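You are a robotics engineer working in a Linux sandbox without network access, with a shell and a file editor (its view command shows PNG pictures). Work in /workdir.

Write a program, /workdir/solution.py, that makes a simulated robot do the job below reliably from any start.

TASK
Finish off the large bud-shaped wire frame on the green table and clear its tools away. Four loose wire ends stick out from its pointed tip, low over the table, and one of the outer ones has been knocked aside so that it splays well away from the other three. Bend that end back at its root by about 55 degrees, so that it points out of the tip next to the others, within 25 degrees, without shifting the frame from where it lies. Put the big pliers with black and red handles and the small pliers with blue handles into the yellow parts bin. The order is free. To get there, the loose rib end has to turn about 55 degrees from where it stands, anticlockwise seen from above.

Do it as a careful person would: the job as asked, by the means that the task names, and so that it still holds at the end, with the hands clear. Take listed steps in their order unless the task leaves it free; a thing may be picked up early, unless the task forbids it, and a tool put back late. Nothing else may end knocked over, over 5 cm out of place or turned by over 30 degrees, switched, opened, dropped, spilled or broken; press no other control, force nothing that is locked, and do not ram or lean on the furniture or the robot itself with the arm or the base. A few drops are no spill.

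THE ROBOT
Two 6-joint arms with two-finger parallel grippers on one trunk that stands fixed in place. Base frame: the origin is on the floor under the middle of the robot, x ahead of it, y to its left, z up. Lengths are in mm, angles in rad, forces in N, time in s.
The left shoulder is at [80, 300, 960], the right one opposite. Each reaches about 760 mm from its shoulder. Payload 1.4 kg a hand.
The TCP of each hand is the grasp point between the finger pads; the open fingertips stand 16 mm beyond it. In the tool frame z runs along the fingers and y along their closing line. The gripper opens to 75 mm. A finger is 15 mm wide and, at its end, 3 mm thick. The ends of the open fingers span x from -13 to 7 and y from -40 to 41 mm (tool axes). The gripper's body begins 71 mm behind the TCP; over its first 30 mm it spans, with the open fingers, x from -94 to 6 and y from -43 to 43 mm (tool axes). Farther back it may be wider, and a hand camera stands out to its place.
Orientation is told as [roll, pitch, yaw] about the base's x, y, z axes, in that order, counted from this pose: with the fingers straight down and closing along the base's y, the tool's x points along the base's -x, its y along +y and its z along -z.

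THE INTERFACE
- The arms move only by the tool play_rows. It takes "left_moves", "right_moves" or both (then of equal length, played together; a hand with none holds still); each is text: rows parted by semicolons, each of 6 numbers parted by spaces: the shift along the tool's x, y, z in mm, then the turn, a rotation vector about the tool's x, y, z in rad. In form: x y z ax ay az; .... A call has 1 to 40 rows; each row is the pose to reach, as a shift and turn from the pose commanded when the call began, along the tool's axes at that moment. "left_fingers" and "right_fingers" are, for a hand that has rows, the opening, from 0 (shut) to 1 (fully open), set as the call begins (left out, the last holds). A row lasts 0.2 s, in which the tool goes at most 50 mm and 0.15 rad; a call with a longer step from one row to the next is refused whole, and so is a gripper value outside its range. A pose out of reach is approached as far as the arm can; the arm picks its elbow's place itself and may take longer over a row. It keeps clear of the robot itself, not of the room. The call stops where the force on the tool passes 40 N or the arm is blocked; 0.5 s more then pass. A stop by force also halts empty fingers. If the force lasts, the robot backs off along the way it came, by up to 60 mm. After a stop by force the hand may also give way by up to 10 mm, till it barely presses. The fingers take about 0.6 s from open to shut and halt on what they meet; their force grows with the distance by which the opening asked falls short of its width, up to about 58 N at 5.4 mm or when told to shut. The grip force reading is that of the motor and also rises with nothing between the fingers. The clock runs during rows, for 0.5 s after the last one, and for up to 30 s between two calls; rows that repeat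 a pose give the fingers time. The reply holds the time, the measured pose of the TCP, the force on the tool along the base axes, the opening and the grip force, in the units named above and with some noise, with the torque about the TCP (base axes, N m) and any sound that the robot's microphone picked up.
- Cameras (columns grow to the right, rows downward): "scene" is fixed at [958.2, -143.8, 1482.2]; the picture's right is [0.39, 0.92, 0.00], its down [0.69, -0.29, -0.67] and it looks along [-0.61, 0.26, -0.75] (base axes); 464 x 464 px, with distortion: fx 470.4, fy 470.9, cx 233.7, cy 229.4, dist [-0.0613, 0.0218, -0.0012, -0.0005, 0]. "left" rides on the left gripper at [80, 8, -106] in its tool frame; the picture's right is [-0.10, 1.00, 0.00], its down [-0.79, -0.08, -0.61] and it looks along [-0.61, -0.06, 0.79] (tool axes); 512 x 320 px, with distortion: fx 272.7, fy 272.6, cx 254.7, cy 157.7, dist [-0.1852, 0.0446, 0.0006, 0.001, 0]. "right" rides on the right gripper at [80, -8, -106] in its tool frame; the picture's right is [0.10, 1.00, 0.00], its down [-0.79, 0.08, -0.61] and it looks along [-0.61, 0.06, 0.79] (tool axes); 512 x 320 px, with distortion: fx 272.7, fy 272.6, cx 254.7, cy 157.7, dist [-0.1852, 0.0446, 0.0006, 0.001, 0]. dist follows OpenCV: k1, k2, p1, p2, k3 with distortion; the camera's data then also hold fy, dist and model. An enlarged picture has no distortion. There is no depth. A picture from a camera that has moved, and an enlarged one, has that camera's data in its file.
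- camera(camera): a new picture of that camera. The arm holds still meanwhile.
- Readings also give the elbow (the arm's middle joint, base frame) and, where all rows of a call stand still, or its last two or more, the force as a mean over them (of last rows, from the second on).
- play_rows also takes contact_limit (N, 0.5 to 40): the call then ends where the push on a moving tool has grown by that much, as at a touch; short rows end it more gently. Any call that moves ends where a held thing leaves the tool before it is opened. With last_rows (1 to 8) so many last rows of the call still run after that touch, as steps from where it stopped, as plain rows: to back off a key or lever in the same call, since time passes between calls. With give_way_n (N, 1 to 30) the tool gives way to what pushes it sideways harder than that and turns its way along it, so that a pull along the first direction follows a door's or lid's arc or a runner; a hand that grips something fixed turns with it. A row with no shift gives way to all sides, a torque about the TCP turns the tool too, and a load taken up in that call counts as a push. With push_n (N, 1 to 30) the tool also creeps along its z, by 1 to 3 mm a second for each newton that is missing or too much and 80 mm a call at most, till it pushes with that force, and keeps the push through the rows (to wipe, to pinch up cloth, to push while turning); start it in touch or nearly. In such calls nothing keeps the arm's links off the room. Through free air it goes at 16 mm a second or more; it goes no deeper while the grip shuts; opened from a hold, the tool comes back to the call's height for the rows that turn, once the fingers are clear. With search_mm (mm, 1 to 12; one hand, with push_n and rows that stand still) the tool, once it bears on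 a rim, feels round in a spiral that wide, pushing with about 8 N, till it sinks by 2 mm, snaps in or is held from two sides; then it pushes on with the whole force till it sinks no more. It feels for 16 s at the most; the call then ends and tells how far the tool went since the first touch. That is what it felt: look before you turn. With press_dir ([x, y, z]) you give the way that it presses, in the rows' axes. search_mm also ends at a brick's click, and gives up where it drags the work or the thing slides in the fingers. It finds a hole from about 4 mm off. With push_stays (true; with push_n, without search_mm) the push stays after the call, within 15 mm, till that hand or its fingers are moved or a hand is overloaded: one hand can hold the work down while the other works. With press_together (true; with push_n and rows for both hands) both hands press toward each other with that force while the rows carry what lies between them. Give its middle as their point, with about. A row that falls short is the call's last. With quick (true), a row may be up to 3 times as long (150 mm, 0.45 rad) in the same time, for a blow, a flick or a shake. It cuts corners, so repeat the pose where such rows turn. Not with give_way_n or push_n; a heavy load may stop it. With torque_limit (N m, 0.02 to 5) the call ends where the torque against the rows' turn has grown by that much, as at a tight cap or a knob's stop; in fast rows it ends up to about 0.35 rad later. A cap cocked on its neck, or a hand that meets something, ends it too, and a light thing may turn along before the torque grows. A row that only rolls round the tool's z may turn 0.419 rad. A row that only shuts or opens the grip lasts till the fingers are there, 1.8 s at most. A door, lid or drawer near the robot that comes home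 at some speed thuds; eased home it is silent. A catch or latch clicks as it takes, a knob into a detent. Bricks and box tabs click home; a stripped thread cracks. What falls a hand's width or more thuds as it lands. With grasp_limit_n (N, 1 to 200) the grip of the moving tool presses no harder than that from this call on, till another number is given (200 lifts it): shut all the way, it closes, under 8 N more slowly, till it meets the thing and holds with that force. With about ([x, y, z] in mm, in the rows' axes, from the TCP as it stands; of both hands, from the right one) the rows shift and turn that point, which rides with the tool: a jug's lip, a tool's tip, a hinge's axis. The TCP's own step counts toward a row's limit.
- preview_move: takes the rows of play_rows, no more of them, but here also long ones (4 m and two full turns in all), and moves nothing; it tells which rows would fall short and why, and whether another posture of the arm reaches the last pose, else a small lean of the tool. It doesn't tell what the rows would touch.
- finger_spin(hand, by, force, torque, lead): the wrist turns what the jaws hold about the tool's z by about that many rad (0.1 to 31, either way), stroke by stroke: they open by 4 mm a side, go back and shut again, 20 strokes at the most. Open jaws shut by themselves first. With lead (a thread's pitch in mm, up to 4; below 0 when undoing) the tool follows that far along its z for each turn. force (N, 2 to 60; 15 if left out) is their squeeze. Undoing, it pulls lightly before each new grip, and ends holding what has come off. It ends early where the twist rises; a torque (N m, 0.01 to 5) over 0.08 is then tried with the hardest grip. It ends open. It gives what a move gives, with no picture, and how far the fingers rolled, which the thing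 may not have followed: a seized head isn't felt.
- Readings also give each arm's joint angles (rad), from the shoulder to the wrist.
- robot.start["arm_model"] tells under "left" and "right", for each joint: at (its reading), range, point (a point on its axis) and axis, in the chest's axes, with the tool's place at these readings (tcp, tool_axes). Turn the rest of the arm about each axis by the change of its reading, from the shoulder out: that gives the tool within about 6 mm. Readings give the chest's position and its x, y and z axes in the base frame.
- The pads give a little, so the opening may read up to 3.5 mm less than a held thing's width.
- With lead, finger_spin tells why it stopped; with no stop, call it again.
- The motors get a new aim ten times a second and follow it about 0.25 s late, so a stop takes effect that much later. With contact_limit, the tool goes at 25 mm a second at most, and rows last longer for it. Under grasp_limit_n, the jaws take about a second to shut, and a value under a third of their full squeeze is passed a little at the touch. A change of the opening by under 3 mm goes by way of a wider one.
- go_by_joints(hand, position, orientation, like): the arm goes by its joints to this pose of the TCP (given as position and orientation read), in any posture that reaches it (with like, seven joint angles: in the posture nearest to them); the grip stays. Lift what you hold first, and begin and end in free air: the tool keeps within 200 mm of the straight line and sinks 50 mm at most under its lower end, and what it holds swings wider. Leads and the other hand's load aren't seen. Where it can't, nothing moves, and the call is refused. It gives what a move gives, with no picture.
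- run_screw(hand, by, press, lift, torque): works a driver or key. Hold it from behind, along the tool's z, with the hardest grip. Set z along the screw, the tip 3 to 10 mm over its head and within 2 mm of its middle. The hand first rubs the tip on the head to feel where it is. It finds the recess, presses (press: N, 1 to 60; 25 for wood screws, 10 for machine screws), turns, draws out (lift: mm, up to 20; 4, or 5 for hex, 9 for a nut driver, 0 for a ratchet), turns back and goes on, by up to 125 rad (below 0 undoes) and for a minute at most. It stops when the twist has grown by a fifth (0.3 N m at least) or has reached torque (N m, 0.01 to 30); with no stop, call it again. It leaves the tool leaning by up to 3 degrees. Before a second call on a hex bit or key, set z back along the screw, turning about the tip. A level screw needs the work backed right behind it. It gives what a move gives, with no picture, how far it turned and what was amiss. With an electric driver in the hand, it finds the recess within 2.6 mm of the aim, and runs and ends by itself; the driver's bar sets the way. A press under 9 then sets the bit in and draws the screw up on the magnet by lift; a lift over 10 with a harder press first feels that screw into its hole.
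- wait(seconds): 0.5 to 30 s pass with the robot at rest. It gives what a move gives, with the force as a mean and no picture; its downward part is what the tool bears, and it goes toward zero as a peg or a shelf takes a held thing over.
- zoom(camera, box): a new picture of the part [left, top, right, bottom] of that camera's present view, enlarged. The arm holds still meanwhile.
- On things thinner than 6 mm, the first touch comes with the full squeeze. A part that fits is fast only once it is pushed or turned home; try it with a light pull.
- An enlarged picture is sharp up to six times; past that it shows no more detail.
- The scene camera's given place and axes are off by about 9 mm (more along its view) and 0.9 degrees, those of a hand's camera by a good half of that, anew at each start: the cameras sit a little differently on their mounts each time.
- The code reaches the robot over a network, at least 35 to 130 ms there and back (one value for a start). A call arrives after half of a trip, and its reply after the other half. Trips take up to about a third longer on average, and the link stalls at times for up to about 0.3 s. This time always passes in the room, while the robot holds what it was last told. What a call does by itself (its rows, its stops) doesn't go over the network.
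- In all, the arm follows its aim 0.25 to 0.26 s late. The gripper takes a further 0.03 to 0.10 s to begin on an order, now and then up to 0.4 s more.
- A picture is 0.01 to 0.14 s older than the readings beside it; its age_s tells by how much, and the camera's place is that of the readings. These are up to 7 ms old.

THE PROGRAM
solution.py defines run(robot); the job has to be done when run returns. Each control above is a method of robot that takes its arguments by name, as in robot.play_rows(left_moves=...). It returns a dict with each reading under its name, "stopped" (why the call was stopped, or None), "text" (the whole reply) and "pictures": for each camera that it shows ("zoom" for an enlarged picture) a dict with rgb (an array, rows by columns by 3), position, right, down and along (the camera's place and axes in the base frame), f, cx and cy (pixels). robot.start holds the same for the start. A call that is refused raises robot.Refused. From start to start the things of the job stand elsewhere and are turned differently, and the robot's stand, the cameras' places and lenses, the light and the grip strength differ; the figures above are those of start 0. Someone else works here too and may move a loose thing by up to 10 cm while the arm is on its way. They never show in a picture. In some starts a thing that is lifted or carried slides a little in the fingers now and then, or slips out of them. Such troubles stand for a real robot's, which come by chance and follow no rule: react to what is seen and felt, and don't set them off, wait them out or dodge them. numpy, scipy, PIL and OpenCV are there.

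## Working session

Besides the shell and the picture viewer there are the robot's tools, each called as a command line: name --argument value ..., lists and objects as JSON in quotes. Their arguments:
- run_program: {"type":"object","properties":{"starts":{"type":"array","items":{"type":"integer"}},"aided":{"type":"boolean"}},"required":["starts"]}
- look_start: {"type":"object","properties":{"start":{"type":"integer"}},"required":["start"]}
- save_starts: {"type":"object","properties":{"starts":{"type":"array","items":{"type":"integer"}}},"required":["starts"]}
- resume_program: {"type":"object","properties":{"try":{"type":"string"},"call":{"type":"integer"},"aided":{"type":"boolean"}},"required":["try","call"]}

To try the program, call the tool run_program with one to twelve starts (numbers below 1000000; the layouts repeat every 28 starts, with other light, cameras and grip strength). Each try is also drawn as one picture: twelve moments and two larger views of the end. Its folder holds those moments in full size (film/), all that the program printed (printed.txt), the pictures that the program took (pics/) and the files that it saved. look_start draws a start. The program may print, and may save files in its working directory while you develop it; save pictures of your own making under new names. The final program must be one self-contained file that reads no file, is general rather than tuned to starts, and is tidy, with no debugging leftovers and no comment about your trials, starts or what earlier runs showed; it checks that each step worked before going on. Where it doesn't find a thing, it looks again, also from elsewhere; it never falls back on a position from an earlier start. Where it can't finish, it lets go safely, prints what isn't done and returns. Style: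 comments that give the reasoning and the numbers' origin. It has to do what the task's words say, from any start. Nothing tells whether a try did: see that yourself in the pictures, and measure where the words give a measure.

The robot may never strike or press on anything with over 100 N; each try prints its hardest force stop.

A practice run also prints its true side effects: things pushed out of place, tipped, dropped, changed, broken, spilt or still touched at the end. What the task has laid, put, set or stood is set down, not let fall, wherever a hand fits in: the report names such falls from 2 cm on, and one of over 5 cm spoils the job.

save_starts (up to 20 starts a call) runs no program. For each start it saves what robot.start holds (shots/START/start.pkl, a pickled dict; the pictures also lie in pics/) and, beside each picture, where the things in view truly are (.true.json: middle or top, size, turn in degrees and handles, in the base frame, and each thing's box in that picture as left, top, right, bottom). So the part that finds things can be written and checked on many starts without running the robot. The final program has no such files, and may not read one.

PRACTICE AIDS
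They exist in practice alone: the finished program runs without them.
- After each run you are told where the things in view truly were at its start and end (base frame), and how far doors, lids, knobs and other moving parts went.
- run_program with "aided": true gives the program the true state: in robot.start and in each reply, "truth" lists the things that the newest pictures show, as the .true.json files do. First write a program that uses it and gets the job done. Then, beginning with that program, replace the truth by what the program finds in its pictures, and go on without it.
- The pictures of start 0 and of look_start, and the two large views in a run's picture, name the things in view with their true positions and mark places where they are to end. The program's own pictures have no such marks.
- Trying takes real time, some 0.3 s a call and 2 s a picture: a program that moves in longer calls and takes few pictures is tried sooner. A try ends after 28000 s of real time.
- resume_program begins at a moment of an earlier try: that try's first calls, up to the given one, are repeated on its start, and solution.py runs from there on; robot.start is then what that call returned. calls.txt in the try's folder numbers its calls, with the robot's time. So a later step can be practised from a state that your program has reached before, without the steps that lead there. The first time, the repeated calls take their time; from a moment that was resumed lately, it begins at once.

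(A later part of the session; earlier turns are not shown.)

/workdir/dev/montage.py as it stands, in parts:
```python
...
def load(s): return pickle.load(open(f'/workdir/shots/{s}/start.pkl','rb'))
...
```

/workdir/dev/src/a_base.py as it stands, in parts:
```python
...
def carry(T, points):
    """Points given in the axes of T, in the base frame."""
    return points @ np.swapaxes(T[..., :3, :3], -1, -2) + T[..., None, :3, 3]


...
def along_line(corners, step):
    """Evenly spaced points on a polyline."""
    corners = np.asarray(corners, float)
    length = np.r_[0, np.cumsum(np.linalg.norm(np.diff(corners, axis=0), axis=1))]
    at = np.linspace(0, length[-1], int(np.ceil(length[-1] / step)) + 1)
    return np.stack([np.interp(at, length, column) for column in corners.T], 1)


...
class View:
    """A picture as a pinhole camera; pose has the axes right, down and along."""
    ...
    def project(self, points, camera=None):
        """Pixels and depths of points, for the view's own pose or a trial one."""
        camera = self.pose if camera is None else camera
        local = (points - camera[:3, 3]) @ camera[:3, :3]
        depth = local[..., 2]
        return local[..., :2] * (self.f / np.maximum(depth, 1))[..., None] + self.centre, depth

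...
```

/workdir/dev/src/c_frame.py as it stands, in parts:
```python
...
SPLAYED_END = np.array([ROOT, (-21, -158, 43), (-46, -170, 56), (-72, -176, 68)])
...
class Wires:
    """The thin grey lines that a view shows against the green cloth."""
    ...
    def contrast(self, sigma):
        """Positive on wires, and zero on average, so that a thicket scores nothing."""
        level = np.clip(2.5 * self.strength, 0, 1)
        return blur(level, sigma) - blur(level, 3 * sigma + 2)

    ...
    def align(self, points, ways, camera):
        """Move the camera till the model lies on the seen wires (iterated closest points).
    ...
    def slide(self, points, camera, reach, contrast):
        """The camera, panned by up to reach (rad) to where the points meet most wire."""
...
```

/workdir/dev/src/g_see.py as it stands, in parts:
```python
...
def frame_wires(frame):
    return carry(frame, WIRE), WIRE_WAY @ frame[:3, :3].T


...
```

```bash
cd /workdir/dev/src; cat g_see.py h_bend.py; cat ../xlib.py ../x4.py ../load.py
```

```text
# ---------------------------------------------------------------- looking

def zoomed(robot, name, camera, points, least):
    """An enlarged view round the points, of at least that share of the picture's width."""
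    lens = robot.start["pictures"][name]
    local = inside_of(camera, points)
    flat = local[:, :2] / np.maximum(local[:, 2:], 20)
    squared = np.minimum(dot(flat, flat), 1.5)[:, None]
    k1, k2 = lens["dist"][:2]
    pixels = flat * (1 + k1 * squared + k2 * squared ** 2) * lens["f"] + [lens["cx"], lens["cy"]]
    size = np.array(lens["rgb"].shape[1::-1])
    low, high = np.clip([pixels.min(0), pixels.max(0)], 0, size)
    half = size * np.clip(((high - low) / size).max(), least, 0.98) / 2
    middle = np.clip((low + high) / 2, half, size - half - 1)
    box = [int(n) for n in np.r_[middle - half, middle + half]]
    return View(robot.zoom(camera=name, box=box)["pictures"]["zoom"])


def frame_wires(frame):
    return carry(frame, WIRE), WIRE_WAY @ frame[:3, :3].T


def find_frame(robot, wide):
    """The frame's pose, and the correction that puts the scene camera right relative to it."""
    view = View(wide)
    wires = Wires(view, 800)
    contrast = wires.contrast(2.5)
    places = grid(np.arange(450, 900, 6), np.arange(-150, 400, 6), [TABLE])
    for yaws in np.radians([0]), np.radians(np.arange(-40, 41, 4)):
        guesses = []
        for yaw in yaws:
            points = WIRE[::6] @ turn(Z, yaw).T
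            score = sample(contrast, view.project(places[:, None] + points)[0]).mean(1)
            for _ in range(5):
                best = places[score.argmax()]
                score[np.linalg.norm(places - best, axis=1) < 15] = -1
                frame = lying(*best[:2], yaw)
                guesses.append((*wires.align(*frame_wires(frame), view.pose)[:2], frame))
        for _, camera, frame in sorted(guesses, key=lambda guess: -guess[0])[:2]:
            close = zoomed(robot, "scene", view.pose, carry(frame, WIRE), 0.3)
            close_wires = Wires(close, 800)
            lens = np.linalg.inv(view.pose) @ close.pose
            share, camera, _ = close_wires.align(*frame_wires(frame), camera @ lens)
            share, camera, _ = close_wires.align(*frame_wires(frame), camera)
            print("scene share", round(share, 2))
            if share > 0.2:
                # The picture fixes the camera relative to the frame. Of the base frame it says
                # nothing, so keep the camera's given place and heading over the table.
                camera = camera @ np.linalg.inv(lens)
                back = pose(0 * Z, turn(Z, twist_between(camera, view.pose)[2]))
                back[:2, 3] = (view.pose - back @ camera)[:2, 3]
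                return back @ frame, back @ camera @ np.linalg.inv(view.pose)
    return None


class Eye:
    """A hand's camera. Each look at the frame also teaches the arm where it truly is."""

    def __init__(self, arm):
        self.arm, self.room = arm, arm.room
        self.mount = np.linalg.inv(arm.read_pose) @ View(arm.robot.start["pictures"][arm.name]).pose

    @property
    def camera(self):
        return self.arm.misreading.true(self.arm.read_pose) @ self.mount

    def look(self):
        """The whole picture, placed where the camera truly is."""
        arm = self.arm
        view = View(arm.robot.camera(camera=arm.name)["pictures"][arm.name])
        view.pose = self.camera
        return view

    def study(self, points, least=0.4):
        """The wires round these points, in a view that the frame has placed; None if it doesn't
        show. Only an enlarged picture is sharp enough for that."""
        arm = self.arm
        view = zoomed(arm.robot, arm.name, self.camera, points, least)
        mount = np.linalg.inv(arm.read_pose) @ view.pose
        view.pose = arm.misreading.true(arm.read_pose) @ mount
        wires = self.register(view)
        if wires:
            arm.misreading.learn(arm.read_pose, view.pose @ np.linalg.inv(mount), view.noise)
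        return wires

    def register(self, view):
        """Lay the frame's model on the view, and so correct the view's pose."""
        points, ways = frame_wires(self.room.frame)
        pixels, depth = view.project(points)
        half = np.array(view.rgb.shape[1::-1]) / 2
        near = (depth > 50) & (np.abs(pixels - half) < half + 0.1 * view.f).all(1)
        if near.sum() < 200:
            return None
        points, ways, depth = points[near], ways[near], depth[near]
        distance = np.percentile(depth, 30)
        wires = Wires(view, distance)
        doubt = self.arm.misreading.doubt(self.arm.read_pose)
        tilt = np.linalg.norm(doubt[:3])
        reach = min(1.5 * tilt + 1.5 * np.linalg.norm(doubt[3:]) / distance, 0.2)
        contrast = wires.contrast(2.5)
        sight = unit(points.mean(0) - view.pose[:3, 3])
        results = [wires.align(points, ways, view.pose)]
        for roll in [0] if tilt < 0.03 else np.radians([-6, -4, -2, 0, 2, 4, 6]):
            rolled = nudged(view.pose, np.r_[roll * sight, 0, 0, 0])
            for part in points[depth < 1.2 * distance], points[::2]:
                results.append(wires.align(points, ways, wires.slide(part, rolled, reach, contrast)))
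        camera = max(results, key=lambda result: result[0])[1]
        share, camera, information = wires.align(points, ways, camera)
        print("reg %s %.2f" % (self.arm.name[0], share), np.round(twist_between(view.pose, camera) * ([57] * 3 + [1] * 3), 1))
        if share < 0.25:
            return None
        # The same twist, told about the TCP, with 0.1 degrees and 0.5 mm for the model's faults.
        shift = np.eye(6)
        shift[3:, :3] = np.cross(self.arm.pose[:3, 3] - camera[:3, 3], np.eye(3))
        view.noise = (shift @ np.linalg.inv(information + 1e-4 * np.eye(6)) @ shift.T
                      + np.diag([0.002 ** 2] * 3 + [0.5 ** 2] * 3))
        view.pose = camera
        return wires

    def find_fingers(self):
        """The camera sits some millimetres off its given place; the fingers show by how much.
        Only they change between two pictures with different openings. Slide their outline in
        space till it has the change inside and none outside."""
        arm = self.arm
        tips = grid([-3], [-55, 55], [-10, 35])
        views, outlines = [], []
        # The camera sees a finger bounded by its pad's far edge, its back and its tip.
        edge = np.vstack([np.linspace((2, 0, 16), (-12, 0, 15), 8),
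                          np.linspace((4, 3.6, 12), (4, 7, -10), 8), [(4, 1.5, 16)] * 4])
        outward = np.repeat([(0, -1.2, 0), (0, 1.2, 0), (0, 0, 2)], (8, 8, 4), 0)
        for opening in OPEN, 20:
            arm.grip(opening)
            views.append(zoomed(arm.robot, arm.name, self.mount, tips, 0.3))
            half = Y * arm.reading("grip_width") / 2
            outlines += [[(edge + s * outward + half) * [1, side, 1] for s in (1, -1)]
                         for side in (1, -1)]
        first, second = (blur(view.rgb, 0.8) for view in views)
        change = np.clip(np.linalg.norm(first - second, axis=2) / 30, 0, 1)
        shift = np.zeros(3)
        for steps in np.arange(-15, 15.1, 1.5), np.arange(-2, 2.1, 0.4):
            shifts = shift + grid(steps, steps, steps)
            points = np.array(outlines) + shifts[:, None, None, None]
            values = sample(change, views[0].project(points, self.mount)[0]).mean(-1)
            contrast = values[..., 1] - values[..., 0]
            best = contrast.sum(1).argmax()
            shift = shifts[best]
        print("fingers", shift, contrast[best])
        arm.fingers = pose(shift)
        return contrast[best].mean() > 0.3

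    def vantages(self, target, distance, margin, count=3000):
        """Free poses from which the target shows just past the fingertips, the nearest first."""
        arm, dice = self.arm, self.arm.dice
        swing = np.arctan2(*(target - arm.base)[1::-1])
        axes = (turn(Z, dice.normal(swing, 0.4, count)) @ turn(Y, np.pi - dice.uniform(-0.2, 1.3, count))
                @ turn(X, dice.normal(0, 0.3, count)) @ turn(Z, dice.uniform(-1.8, 1.8, count)))
        rays = unit(np.c_[dice.uniform(-0.4, 0.4, count), dice.uniform(-0.35, -0.1, count), np.ones(count)])
        seen = carry(self.mount, rays * dice.uniform(*distance, (count, 1)))
        poses = pose(target - dot(axes, seen[:, None]), axes)
        poses = poses[(arm.reach(poses) > 0.1) & (poses[:, 0, 3] > 230)]
        poses = poses[arm.clearance(poses) > margin]
        travel = joints_for(arm.base, poses) - joints_for(arm.base, arm.pose)
        return poses[np.argsort(np.linalg.norm(travel, axis=1))]


# ---------------------------------------------------------------- bending the wire end

GOAL_TURN = np.radians(55)
ENTRY_GAP, FORK_GAP = 23.0, 13.0
WIPE = 20.0


def fork_poses(frame, shape, attitudes, gap, sunk):
    """Poses that have the wire's last 21 mm between the fingers, against the pad that pushes it.
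    An attitude is that pad's dip towards the table, the fingers' swivel in its plane, the wire's
    slant to it, and 1 or -1 for which finger it is. Also gives three ways out of each pose."""
    corners = end_corners(shape)
    way = unit(corners[3] - corners[2])
    push = unit(np.cross(HINGE, way))
    dip, swivel, slant, finger = attitudes.T
    pad = np.array([np.cross(push, way), -push, -way]).T @ turn(Z, dip)
    axes = pad @ turn(X, slant) @ turn(Y, swivel) @ turn(Z, np.pi * (finger < 0))
    apart = 1 + np.maximum(15 * np.sin(slant), -6 * np.sin(slant))
    touch = np.outer(finger * (gap / 2 - apart), Y) + [-3, 0, 3]
    place = corners[3] - 6 * way + sunk * pad[:, :, 0] - dot(axes, touch[:, None])
    exits = [frame @ pose(place - pad @ out, axes) for out in ((32, 0, 0), (22, 0, 22), (8, 0, 32))]
    return frame @ pose(place, axes), np.array(exits)


def plan_stroke(arm, shape, last, least, most_slant):
    """Poses that lead the wire towards the angle last, as far as they have the least room. The
    frame's wall, the bin and the arm's reach leave little, so the hand changes its attitude on
    the way: the cheapest chain of attitudes, by dynamic programming. Returns the poses, with
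    one in free air at either end."""
    axes = [np.radians(np.arange(-45, 66, 5)), np.radians(np.arange(-10, 91, 5)),
            np.radians(np.arange(-most_slant, most_slant + 1, 10)), [1, -1]]
    fork_gap = 6 + 21 * np.sin(np.radians(most_slant))
    attitudes, (dips, swivels, slants, _) = grid(*axes), [len(axis) for axis in axes]
    index = np.arange(len(attitudes)).reshape(dips, swivels, slants, 2)
    index = np.pad(index, ((2, 2), (2, 2), (1, 1), (0, 0)), "edge")
    steps = grid(range(5), range(5), range(3))
    sources = np.array([index[i:i + dips, j:j + swivels, k:k + slants].ravel()
                        for i, j, k in steps])
    step_cost = 0.4 * ((steps - [2, 2, 1]) ** 2).sum(1)

    def cramp(poses, able, opening):
        room = np.full(len(poses), -np.inf)
        able = able & (arm.reach(poses) > 0.03)
        if able.any():
            room[able] = arm.roominess(poses[able], opening)
        return np.where(room < least, np.inf, (np.maximum(22 - room, 0) / 4) ** 2)

    stages, total, stroke = [], np.zeros(len(attitudes)), None
    first = shape[0] - np.radians(2)
    for angle in np.linspace(first, last, int((last - first) / np.radians(6)) + 2):
        gap = fork_gap if stages else fork_gap + 10
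        sunk = WIPE * max(angle - max(first, np.radians(22)), 0)
        poses, exits = fork_poses(arm.room.frame, np.r_[angle, shape[1:]], attitudes, fork_gap, sunk)
        options = total[sources] + step_cost[:, None]
        before, total = sources[options.argmin(0), np.arange(len(poses))], options.min(0)
        total = total + cramp(poses, total < np.inf, gap) + 2 * np.abs(attitudes[:, 2])
        total += 4 * (attitudes[:, 0] - np.radians(15 if sunk else 35)) ** 2
        leaving = np.array([total + cramp(out, total < np.inf, gap) for out in exits])
        outside = exits[leaving.argmin(0), np.arange(len(poses))]
        total = total if stages else leaving.min(0)
        stages.append((angle, poses, outside, before))
        if len(stages) > 1 and leaving.min() < np.inf:
            best = leaving.min(0).argmin()
            stroke = [(angle, outside[best], attitudes[best])]
            for angle, poses, outside, before in reversed(stages):
                stroke.insert(0, (angle, poses[best], attitudes[best]))
                entry, best = (angle, outside[best], attitudes[best]), before[best]
            stroke.insert(0, entry)
    return stroke

import pickle
np.set_printoptions(suppress=True,precision=1,linewidth=160)
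def setup(robot):
    room=Room(); L,R=Arm(robot,'left',room),Arm(robot,'right',room)
    T={t['name']:t for t in robot.start['truth']}
    room.frame,fix=find_frame(robot,robot.start['pictures']['scene'])
    if 'large wire frame' in T: C=np.array(T['large wire frame']['centre'][:2])
    elif 'thick wooden mandrel' in T: C=np.array(T['thick wooden mandrel']['centre'][:2])-[-196,396]
    else: C=room.frame[:2,3]
    d=room.frame[:2,3]-C
    print('frame off',d,np.degrees(heading(room.frame)))
    b=T['parts bin']; room.bin=room.frame@lying(*(b['centre'][:2]-C),np.radians(b['yaw']),0)
    room.posts=[(carry(room.frame,np.array([[-196,396,60.]]))[0],np.array([20,20,60]))]
    return room,L,R,T,C
def hinges(rep):
    return [(t['name'][10:],t['now']) for t in rep.get('truth',[]) if 'loose' in t['name'] and (abs(t['now'])>1 or t['name']=='loose rib end')]+[(t['centre'],t['yaw']) for t in rep.get('truth',[]) if t['name']=='large wire frame']
def state(robot):
    out={}
    for cam in('right',):
        for t in robot.camera(camera=cam).get('truth',[]):
            if 'loose' in t['name'] and abs(t['now'])>0.3: out[t['name'][10:]]=(t['now'],t['pivot']) if t['name']=='loose rib end' else t['now']
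    return out
def prepare(robot):
    room,L,arm,T,C=setup(robot); eye=Eye(arm)
    tip=carry(room.frame,np.array([[-30,-165,55.]]))[0]
    arm.glide(pose([330,-300,960],arm.pose[:3,:3]))
    room.end=np.zeros(3)
    box=tip+60*grid([-1,1],[-1,1],[0])
    for dist,margin,k in(((380,450),50,0),((260,330),40,0)):
        V=eye.vantages(tip,dist,margin)
        arm.go(V[0],margin); eye.study(box,0.4); eye.find_fingers()
    return room,L,arm,eye
LOG={'moves':[],'regs':[]}
_play=Arm.play
def _p(self,read_poses,**o):
    b=self.read_pose; s0=self.sense.copy(); cmd=self.with_friction(read_poses)[0][-1]; r=_play(self,read_poses,**o)
    LOG['moves'].append((self.name,b,read_poses[-1],cmd,self.read_pose,len(read_poses),s0,self.sense.copy())); return r
Arm.play=_p
_reg=Eye.register
def _r(self,view,*a):
    import copy
    LOG['regs'].append((copy.copy(view),self.room.frame.copy(),self.arm.read_pose,copy.deepcopy(self.arm.misreading),self.arm.fingers,self.arm.opening)); return _reg(self,view,*a)
Eye.register=_r
def dump():
    def plain(o): return dict(o.__dict__) if isinstance(o,(View,Misreading)) else o
    pickle.dump({k:[tuple(plain(o) for o in e) for e in v] for k,v in LOG.items()},open('log.pkl','wb'))

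def run(robot):
    try: main(robot)
    finally: dump()
def main(robot):
    room,L,arm,eye=prepare(robot); a=0
    for k in range(3):
        room.end=None
        for least,sl in ((12,20),(12,40),(7,20),(7,40)):
            ch=plan_stroke(arm,np.r_[a,0,0],np.radians(53),least,sl)
            if ch and ch[-1][0]-a>np.radians(8): break
        else: return
        room.end=np.r_[a,0,0]; gap=6+21*np.sin(np.radians(sl))
        print(least,sl,[np.degrees(c[2][:3]).round().astype(int).tolist() for c in ch[1::3]])
        P=[c[1] for c in ch]
        arm.grip(gap+10); arm.go(P[0],20); arm.settle(P[0]); eye.study(carry(room.frame,end_corners(room.end)),0.45); arm.settle(P[0])
        arm.edge_to(blend(arm.base,P[0],P[1],4)[4],step=3); arm.edge_to(P[1],step=3); arm.settle(P[1],4)
        arm.grip(gap); print(twist_between(arm.pose,P[1])[3:],state(robot))
        for A,B in zip(ch[1:-2],ch[2:-1]):
            half=nudged(A[1],twist_between(A[1],B[1])/2); errs=[]
            for p in half,B[1]:
                arm.edge_to(p,step=0.25 if B[0]>0.5 else 1.5); errs.append(twist_between(p,arm.pose)[3:].round().astype(int))
            print(round(np.degrees(B[0])),*errs,state(robot))
        arm.edge_to(P[-1]); print(state(robot)); a=ch[-1][0]; room.end=np.r_[a,0,0]
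        if a>0.8: break
import pickle,json,time,sys,glob
exec(''.join(open(f).read() for f in sorted(glob.glob('/workdir/dev/src/*.py'))))
np.set_printoptions(suppress=True,precision=2,linewidth=160)
def rd(r,h): return pose(r[h+'_position'],Rotation.from_euler('xyz',r[h+'_orientation']).as_matrix()@np.diag([-1.,1,-1]))
def truth(s):
    T={}
    for f in('scene','left','right'):
        for t in json.load(open(f'/workdir/shots/{s}/pics/000_{f}.true.json'))['things']: T[t['name']]=t
    return T
_ff=frame_field(); frame_field=lambda:_ff
def layout(s):
    T={}
    for k in(s%28,s%28+28):
        if k<32: T.update(truth(k))
    if 'large wire frame' in T: C=np.array(T['large wire frame']['centre'][:2])
    elif 'thick wooden mandrel' in T: C=np.array(T['thick wooden mandrel']['centre'][:2])-[-196,396]
    else: C=np.array({2:(706,134),7:(732,126),12:(684,84),15:(732,96),22:(648,150),23:(666,144),10:(683,34)}[s%28],float)
    r=Room(); r.frame=lying(*C,0)
    if 'parts bin' in T: b=T['parts bin']; r.bin=lying(*b['centre'][:2],np.radians(b['yaw']))
    r.posts=[(np.r_[C+[-196,396],780],np.array([20,20,60])),(np.r_[C+[-66,516],805],np.array([87,87,85]))]
    return r,T,C
def pic(run,n):
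    f=glob.glob(f'/workdir/runs/{run}/pics/{n:03d}_*.png')[-1]; d=json.load(open(f[:-4]+'.json'))
    d={k:np.array(v) if isinstance(v,list) else v for k,v in d.items()}; d['rgb']=cv2.imread(f)[...,::-1].copy(); return d
```

View /workdir/start0/pics/000_scene.png

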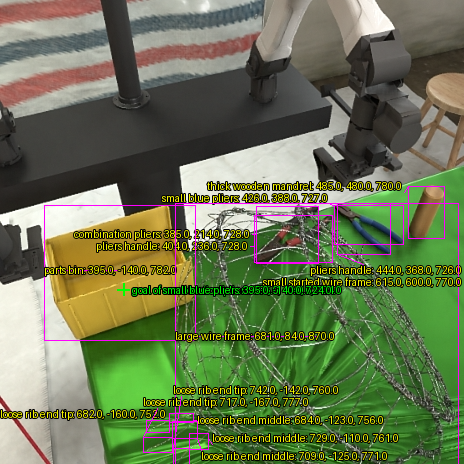

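```bash
cd /workdir; ls runs runs/014_4 runs/014_4/pics | head -100; cat shots/0/pics/000_scene.true.json | python3 -c "
import json,sys
d=json.load(sys.stdin)
for t in d['things']: print(t)"
```

```text
runs:
004_start0
005_start0
006_start0
006_start1
006_start11
006_start14
006_start16
006_start19
006_start25
006_start27
006_start3
006_start4
007_start11
007_start4
008_start13
009_start13
009_start6
010_start13
011_start13
012_start13
012_start4
013_start13
013_start4
013_start6
014_start13
014_start4
014_start6
{'name': 'combination pliers', 'centre': [385.0, 214.0, 728.0], 'size': [210.0, 48.0, 19.0], 'yaw': -71.0, 'tilt': 0, 'foot_top_z': [719.0, 738.0], 'box': [256, 206, 318, 263]}
{'name': 'scrap tray', 'top': [395.0, -140.0, 724.0], 'size': [136.0, 221.0], 'yaw': -180.0}
{'name': 'small blue pliers', 'centre': [426.0, 388.0, 727.0], 'size': [168.0, 39.0, 15.0], 'yaw': -159.0, 'tilt': 0, 'foot_top_z': [719.0, 734.0], 'box': [334, 205, 403, 244]}
{'name': 'pliers handle', 'centre': [404.0, 236.0, 728.0], 'moves': 'turns', 'axis': [0.0, 0.0, -1.0], 'pivot': [410.0, 169.0, 728.0], 'now': 1.0, 'shut_open': [0.0, 32.0], 'box': [254, 215, 332, 262]}
{'name': 'pliers handle', 'centre': [444.0, 368.0, 726.0], 'moves': 'turns', 'axis': [0.0, 0.0, -1.0], 'pivot': [391.0, 366.0, 727.0], 'now': 6.0, 'shut_open': [0.0, 32.0], 'box': [337, 203, 390, 254]}
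{'name': 'parts bin', 'centre': [395.0, -140.0, 782.0], 'size': [150.0, 235.0, 125.0], 'yaw': -180.0, 'tilt': 0, 'foot_top_z': [720.0, 845.0], 'handles': [[395.0, -26.0, 785.0]], 'box': [44, 205, 195, 340]}
{'name': 'thick wooden mandrel', 'centre': [485.0, 480.0, 780.0], 'size': [40.0, 40.0, 120.0], 'yaw': -180.0, 'tilt': 0, 'foot_top_z': [720.0, 840.0], 'box': [408, 186, 444, 238]}
{'name': 'upright wire end tip', 'centre': [636.0, 513.0, 879.0], 'moves': 'turns', 'axis': [-0.97, -0.23, 0.0], 'pivot': [636.0, 514.0, 865.0], 'now': -0.0, 'shut_open': [0.0, 178.0]}
{'name': 'loose rib end tip', 'centre': [682.0, -160.0, 752.0], 'moves': 'turns', 'axis': [-0.85, 0.09, -0.52], 'pivot': [682.0, -141.0, 754.0], 'now': -0.0, 'shut_open': [0.0, 178.0], 'box': [146, 420, 169, 432]}
{'name': 'large wire frame', 'centre': [681.0, 84.0, 870.0], 'size': [439.0, 385.0, 301.0], 'yaw': -180.0, 'tilt': 0, 'foot_top_z': [719.0, 1020.0], 'box': [175, 203, 458, 470]}
{'name': 'loose rib end middle', 'centre': [684.0, -123.0, 756.0], 'moves': 'turns', 'axis': [-0.52, -0.03, 0.85], 'pivot': [687.0, -104.0, 758.0], 'now': -0.0, 'shut_open': [0.0, 178.0], 'box': [169, 413, 193, 422]}
{'name': 'loose rib end tip', 'centre': [717.0, -167.0, 777.0], 'moves': 'turns', 'axis': [-0.98, -0.19, -0.07], 'pivot': [714.0, -146.0, 774.0], 'now': -0.0, 'shut_open': [0.0, 178.0], 'box': [143, 437, 172, 452]}
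{'name': 'loose rib end middle', 'centre': [709.0, -125.0, 771.0], 'moves': 'turns', 'axis': [-0.09, 0.11, 0.99], 'pivot': [703.0, -103.0, 768.0], 'now': -0.0, 'shut_open': [0.0, 178.0], 'box': [172, 421, 197, 438]}
{'name': 'small started wire frame', 'centre': [615.0, 600.0, 770.0], 'size': [174.0, 173.0, 102.0], 'yaw': 180.0, 'tilt': 0, 'foot_top_z': [720.0, 821.0], 'box': [468, 223, 474, 262]}
{'name': 'loose rib end tip', 'centre': [742.0, -142.0, 760.0], 'moves': 'turns', 'axis': [-0.78, -0.37, 0.51], 'pivot': [735.0, -127.0, 761.0], 'now': -0.0, 'shut_open': [0.0, 178.0], 'box': [173, 448, 189, 468]}
{'name': 'loose rib end middle', 'centre': [729.0, -110.0, 761.0], 'moves': 'turns', 'axis': [0.49, 0.14, 0.86], 'pivot': [723.0, -94.0, 762.0], 'now': 0.0, 'shut_open': [0.0, 178.0], 'box': [189, 433, 208, 449]}ls: cannot access 'runs/014_4': No such file or directory
ls: cannot access 'runs/014_4/pics': No such file or directory
```

```bash
cd /workdir; ls runs/014_start4 runs/014_start4/pics runs/014_start4/film runs/014_start13/pics; cat runs/014_start4/printed.txt | head -60; cat runs/014_start13/printed.txt | head -60; cat dev/mont.py
```

```text
runs/014_start13/pics:
000_left.json
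000_left.png
000_right.json
000_right.png
000_scene.json
000_scene.png
001_zoom.json
001_zoom.png
005_zoom.json
005_zoom.png
007_zoom.json
007_zoom.png
009_zoom.json
009_zoom.png
012_zoom.json
012_zoom.png
014_zoom.json
014_zoom.png
016_zoom.json
016_zoom.png
020_zoom.json
020_zoom.png
028_right.json
028_right.png
033_right.json
033_right.png
037_right.json
037_right.png
042_right.json
042_right.png
046_right.json
046_right.png
050_right.json
050_right.png
072_right.json
072_right.png
092_right.json
092_right.png
114_right.json
114_right.png
132_right.json
132_right.png
149_right.json
149_right.png
151_right.json
151_right.png

runs/014_start4:
calls.txt
film
film.png
log.pkl
pics
printed.txt
solution.py

runs/014_start4/film:
00_0s.png
01_21s.png
02_50s.png
03_73s.png
04_93s.png
05_120s.png
06_156s.png
07_184s.png
08_224s.png
09_267s.png
10_339s.png
11_387s.png

runs/014_start4/pics:
000_left.json
000_left.png
000_right.json
000_right.png
000_scene.json
000_scene.png
001_zoom.json
001_zoom.png
005_zoom.json
005_zoom.png
007_zoom.json
007_zoom.png
009_zoom.json
009_zoom.png
012_zoom.json
012_zoom.png
014_zoom.json
014_zoom.png
016_zoom.json
016_zoom.png
025_zoom.json
025_zoom.png
036_right.json
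036_right.png
040_right.json
040_right.png
046_right.json
046_right.png
053_right.json
053_right.png
057_right.json
057_right.png
065_right.json
065_right.png
090_right.json
090_right.png
110_right.json
110_right.png
136_right.json
136_right.png
145_right.json
145_right.png
155_right.json
155_right.png
157_right.json
157_right.png
scene share 0.36
frame off [ 3.1 -5. ] 0.24628916101630233
reg r 0.49 [-2.3 -0.8  1.3 13.3 -6.1 -8.9]
fingers [ 4.5  3.7 -5.9] [0.5 0.7 0.4 0.5]
reg r 0.51 [-0.1  0.1 -0.   2.2  2.5  1.6]
fingers [ 5.2  3.4 -8.5] [0.8 0.8 0.8 0.8]
12 20 [[45, 60, 0], [35, 45, 0], [20, 35, 0], [15, 30, 10]]
reg r 0.44 [0.1 0.3 0.5 0.4 2.2 0.8]
[-0.2 -2.   1.4] {'end': (54.9, [650.0, -19.0, 756.0]), 'end middle': -1.2}
3 [0 0 3] [1 1 3] {'end': (54.7, [650.0, -19.0, 756.0]), 'end middle': -4.7}
9 [0 0 1] [1 2 2] {'end': (53.3, [650.0, -19.0, 756.0]), 'end tip': -0.9, 'end middle': -8.3}
14 [-1 -3 -4] [1 0 0] {'end': (53.0, [650.0, -19.0, 756.0]), 'end tip': -1.2, 'end middle': -10.1}
20 [-1  0 -1] [1 1 2] {'end': (53.0, [650.0, -19.0, 756.0]), 'end tip': -1.2, 'end middle': -10.1}
26 [-1 -1  1] [ 0  0 -5] {'end': (53.0, [650.0, -19.0, 756.0]), 'end tip': -1.2, 'end middle': -10.1}
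31 [1 0 4] [-1  0  0] {'end': (53.0, [650.0, -19.0, 756.0]), 'end tip': -1.2, 'end middle': -10.1}
36 [ 0  0 -1] [ 0  0 -1] {'end': (53.0, [650.0, -19.0, 756.0]), 'end tip': -1.2, 'end middle': -10.1}
42 [0 0 1] [0 0 0] {'end': (53.0, [650.0, -19.0, 756.0]), 'end tip': -1.2, 'end middle': -10.1}
48 [-2  1 -4] [2 0 4] {'end': (53.0, [650.0, -19.0, 756.0]), 'end tip': -1.2, 'end middle': -10.1}
53 [-2 -1 -5] [2 0 5] {'end': (53.0, [650.0, -19.0, 756.0]), 'end tip': -1.2, 'end middle': -10.1}
{'end': (53.0, [650.0, -19.0, 756.0]), 'end tip': -1.2, 'end middle': -10.1}
scene share 0.35
frame off [ 5.4 -4.2] 0.5102022591068731
reg r 0.44 [-1.6 -3.8  1.1  5.2 -4.3 -6.8]
fingers [ 1.1 -1.1 -0.7] [0.5 0.6 0.4 0.7]
reg r 0.49 [-0.1 -0.  -0.1 -0.1  1.4 -1.1]
fingers [ 2.2 -0.7 -2.9] [0.2 0.3 0.4 0.5]
12 20 [[40, 60, 0], [30, 50, 0], [15, 40, 0], [10, 35, 0]]
reg r 0.40 [-0.1  0.   0.5 -0.9 -2.   2.1]
[ 0.5 -0.2  0.9] {'end': (55.0, [572.0, -71.0, 756.0])}
3 [1 0 0] [0 2 1] {'end': (54.6, [572.0, -71.0, 756.0])}
9 [-1  4  1] [-1  1  2] {'end': (50.9, [572.0, -71.0, 756.0]), 'end tip': -1.5, 'end middle': -1.3}
14 [ 0 -1  2] [-1  1  2] {'end': (46.6, [573.0, -71.0, 756.0]), 'end tip': -3.3, 'end middle': -2.6}
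20 [0 1 1] [0 1 0] {'end': (41.5, [573.0, -71.0, 756.0]), 'end tip': -4.7, 'end middle': -3.9}
26 [1 0 0] [1 0 0] {'end': (36.4, [574.0, -71.0, 756.0]), 'end tip': -6.4, 'end middle': -5.1}
31 [ 0 -2  0] [-1 -2 -2] {'end': (30.3, [574.0, -71.0, 756.0]), 'end tip': -10.6, 'end middle': -7.3}
36 [-1 -1 -3] [ 0 -2 -1] {'end': (26.6, [574.0, -72.0, 756.0]), 'end tip': -12.8, 'end middle': -7.9}
42 [ 1 -1  0] [0 0 0] {'end': (-0.4, [613.0, -77.0, 761.0]), 'end tip': -14.5, 'end middle': -8.6}
48 [-2  2  0] [-2  1 -2] {'end': (-0.5, [613.0, -77.0, 761.0]), 'end tip': -16.5, 'end middle': -9.6}
53 [1 0 1] [-1  1  2] {'end': (-0.6, [614.0, -77.0, 761.0]), 'end tip': -18.4, 'end middle': -9.8}
{'end': (-0.6, [616.0, -77.0, 761.0]), 'end tip': -18.5, 'end middle': -9.8}
import sys,cv2,numpy as np,glob
d=sys.argv[1]; cols=int(sys.argv[2]); k=float(sys.argv[3]); ims=[]
for n in sys.argv[4:]:
    f=glob.glob(f'{d}/{n}*')[0] if n.endswith('g') else glob.glob(f'{d}/pics/{int(n):03d}_*.png')[0]
    im=cv2.imread(f); im=cv2.resize(im,(int(512*k),int(320*k))) if im.shape[1]>im.shape[0] else cv2.copyMakeBorder(cv2.resize(im,(int(320*k),)*2),0,0,0,int(512*k)-int(320*k),0)
    cv2.putText(im,n,(3,14),0,.5,(255,255,0)); ims.append(im)
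while len(ims)%cols: ims.append(ims[0]*0)
cv2.imwrite('/workdir/viz/a.png',np.vstack([np.hstack(ims[i:i+cols]) for i in range(0,len(ims),cols)]))
```

```bash
cd /workdir; rm -f viz/a.png; python3 dev/mont.py runs/014_start13 3 1 5 12 20 28 46 72 114 149 151
```

```text
(no output)
```

View /workdir/viz/a.png

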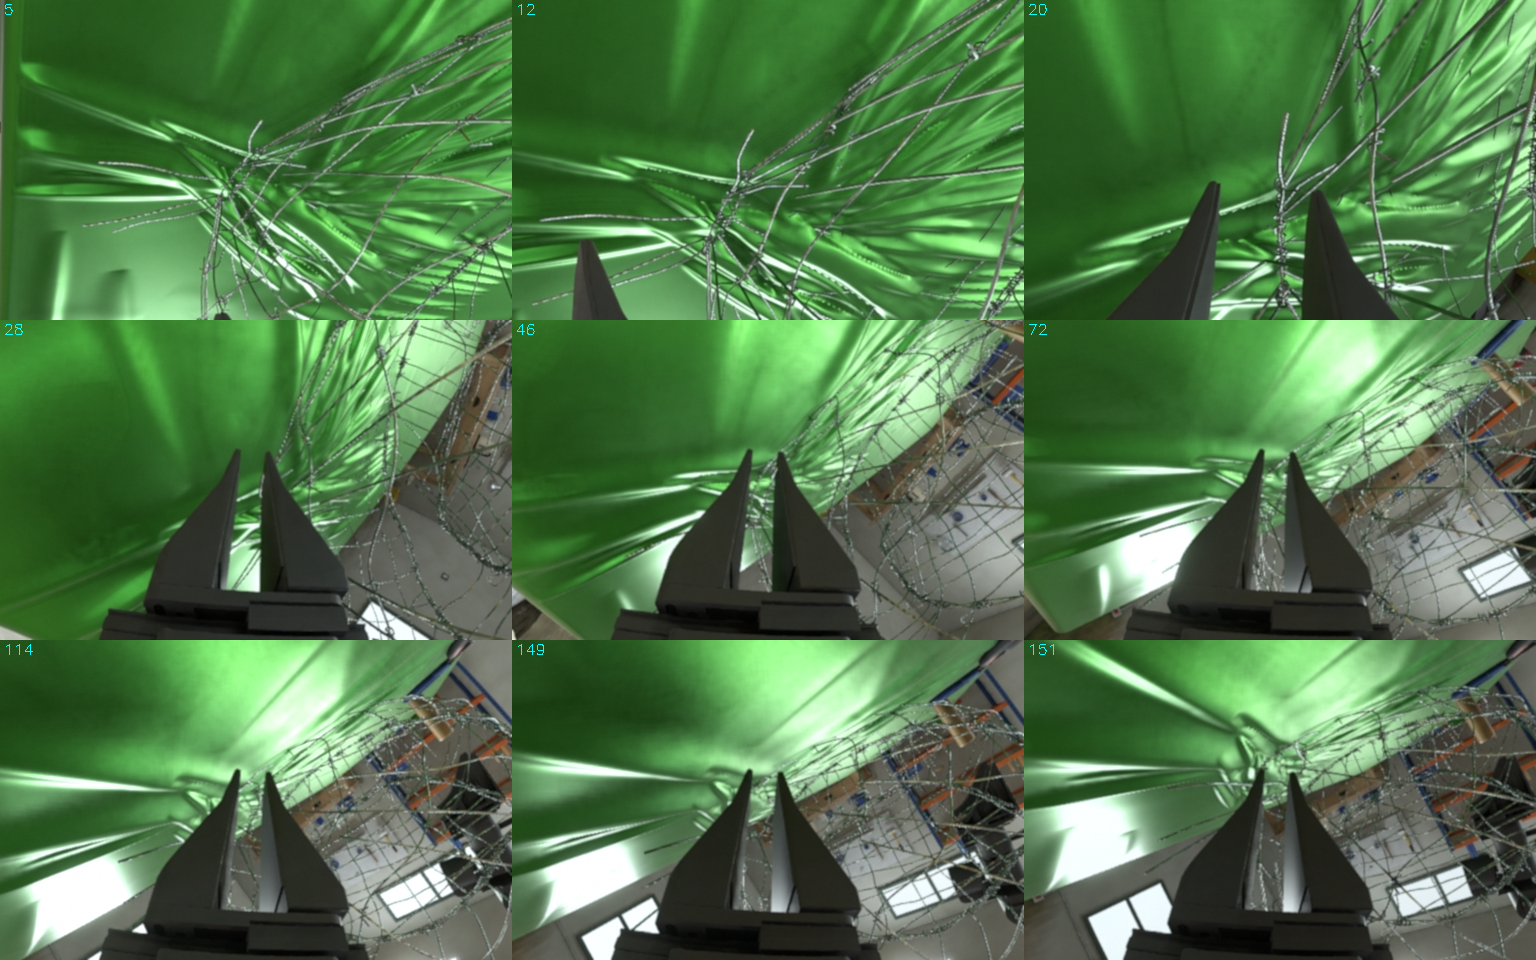

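View /workdir/runs/014_start13/film.png

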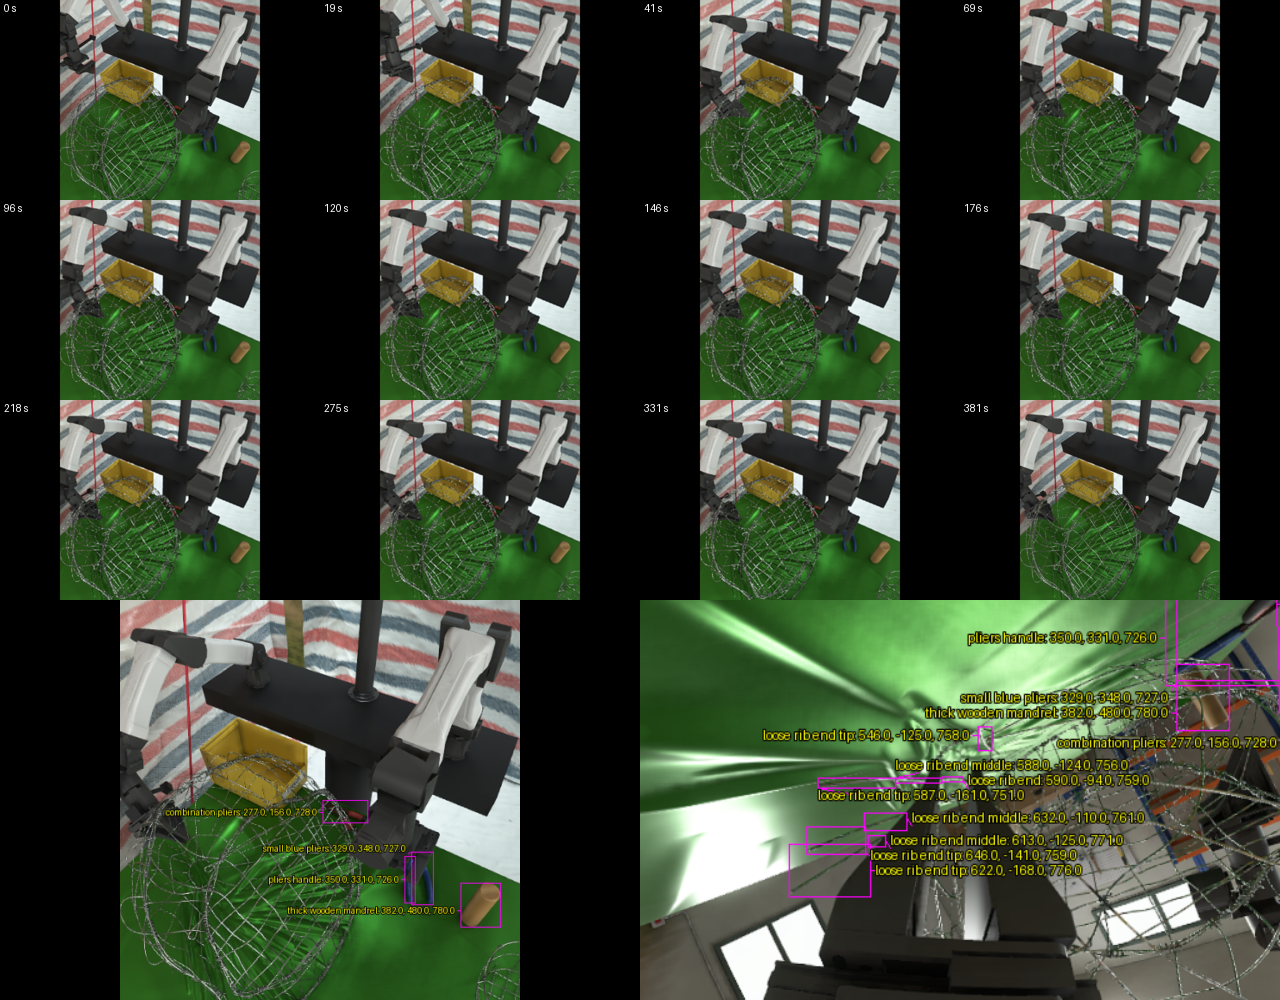

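```bash
cd /workdir/dev; cat > t_ov.py <<'E'
from load import *
out=[]
for run in('014_start13','014_start4'):
  L=pickle.load(open(f'/workdir/runs/{run}/log.pkl','rb'))
  for e in L['regs'][1:3]:
    v=View.__new__(View); v.__dict__=e[0]; fr=e[1]
    pts,ways=frame_wires(fr); W=Wires(v,250)
    best=max([W.align(pts,ways,W.slide(pts[::2],v.pose,0.06,W.contrast(2.5))),W.align(pts,ways,v.pose)],key=lambda r:r[0]); cam=best[1]
    im=cv2.resize(v.rgb[...,::-1],None,fx=1.5,fy=1.5,interpolation=cv2.INTER_CUBIC)
    for P,c in((pts[::2],(0,0,255)),(carry(fr,along_line(SPLAYED_END,5)),(255,0,255))):
        for p in v.project(P,cam)[0]: cv2.circle(im,tuple(((p+.5)*1.5).astype(int).tolist()),1,c,-1)
    out.append(im); print(best[0],im.shape)
cv2.imwrite('/workdir/viz/a.png',np.vstack([np.hstack(out[:2]),np.hstack(out[2:])]))
E
rm -f ../viz/a.png; python3 t_ov.py
```

```text
0.48458441642729166 (480, 768, 3)
0.396589688832563 (480, 768, 3)
0.4995296480383715 (480, 768, 3)
0.46765248321719555 (480, 768, 3)
```

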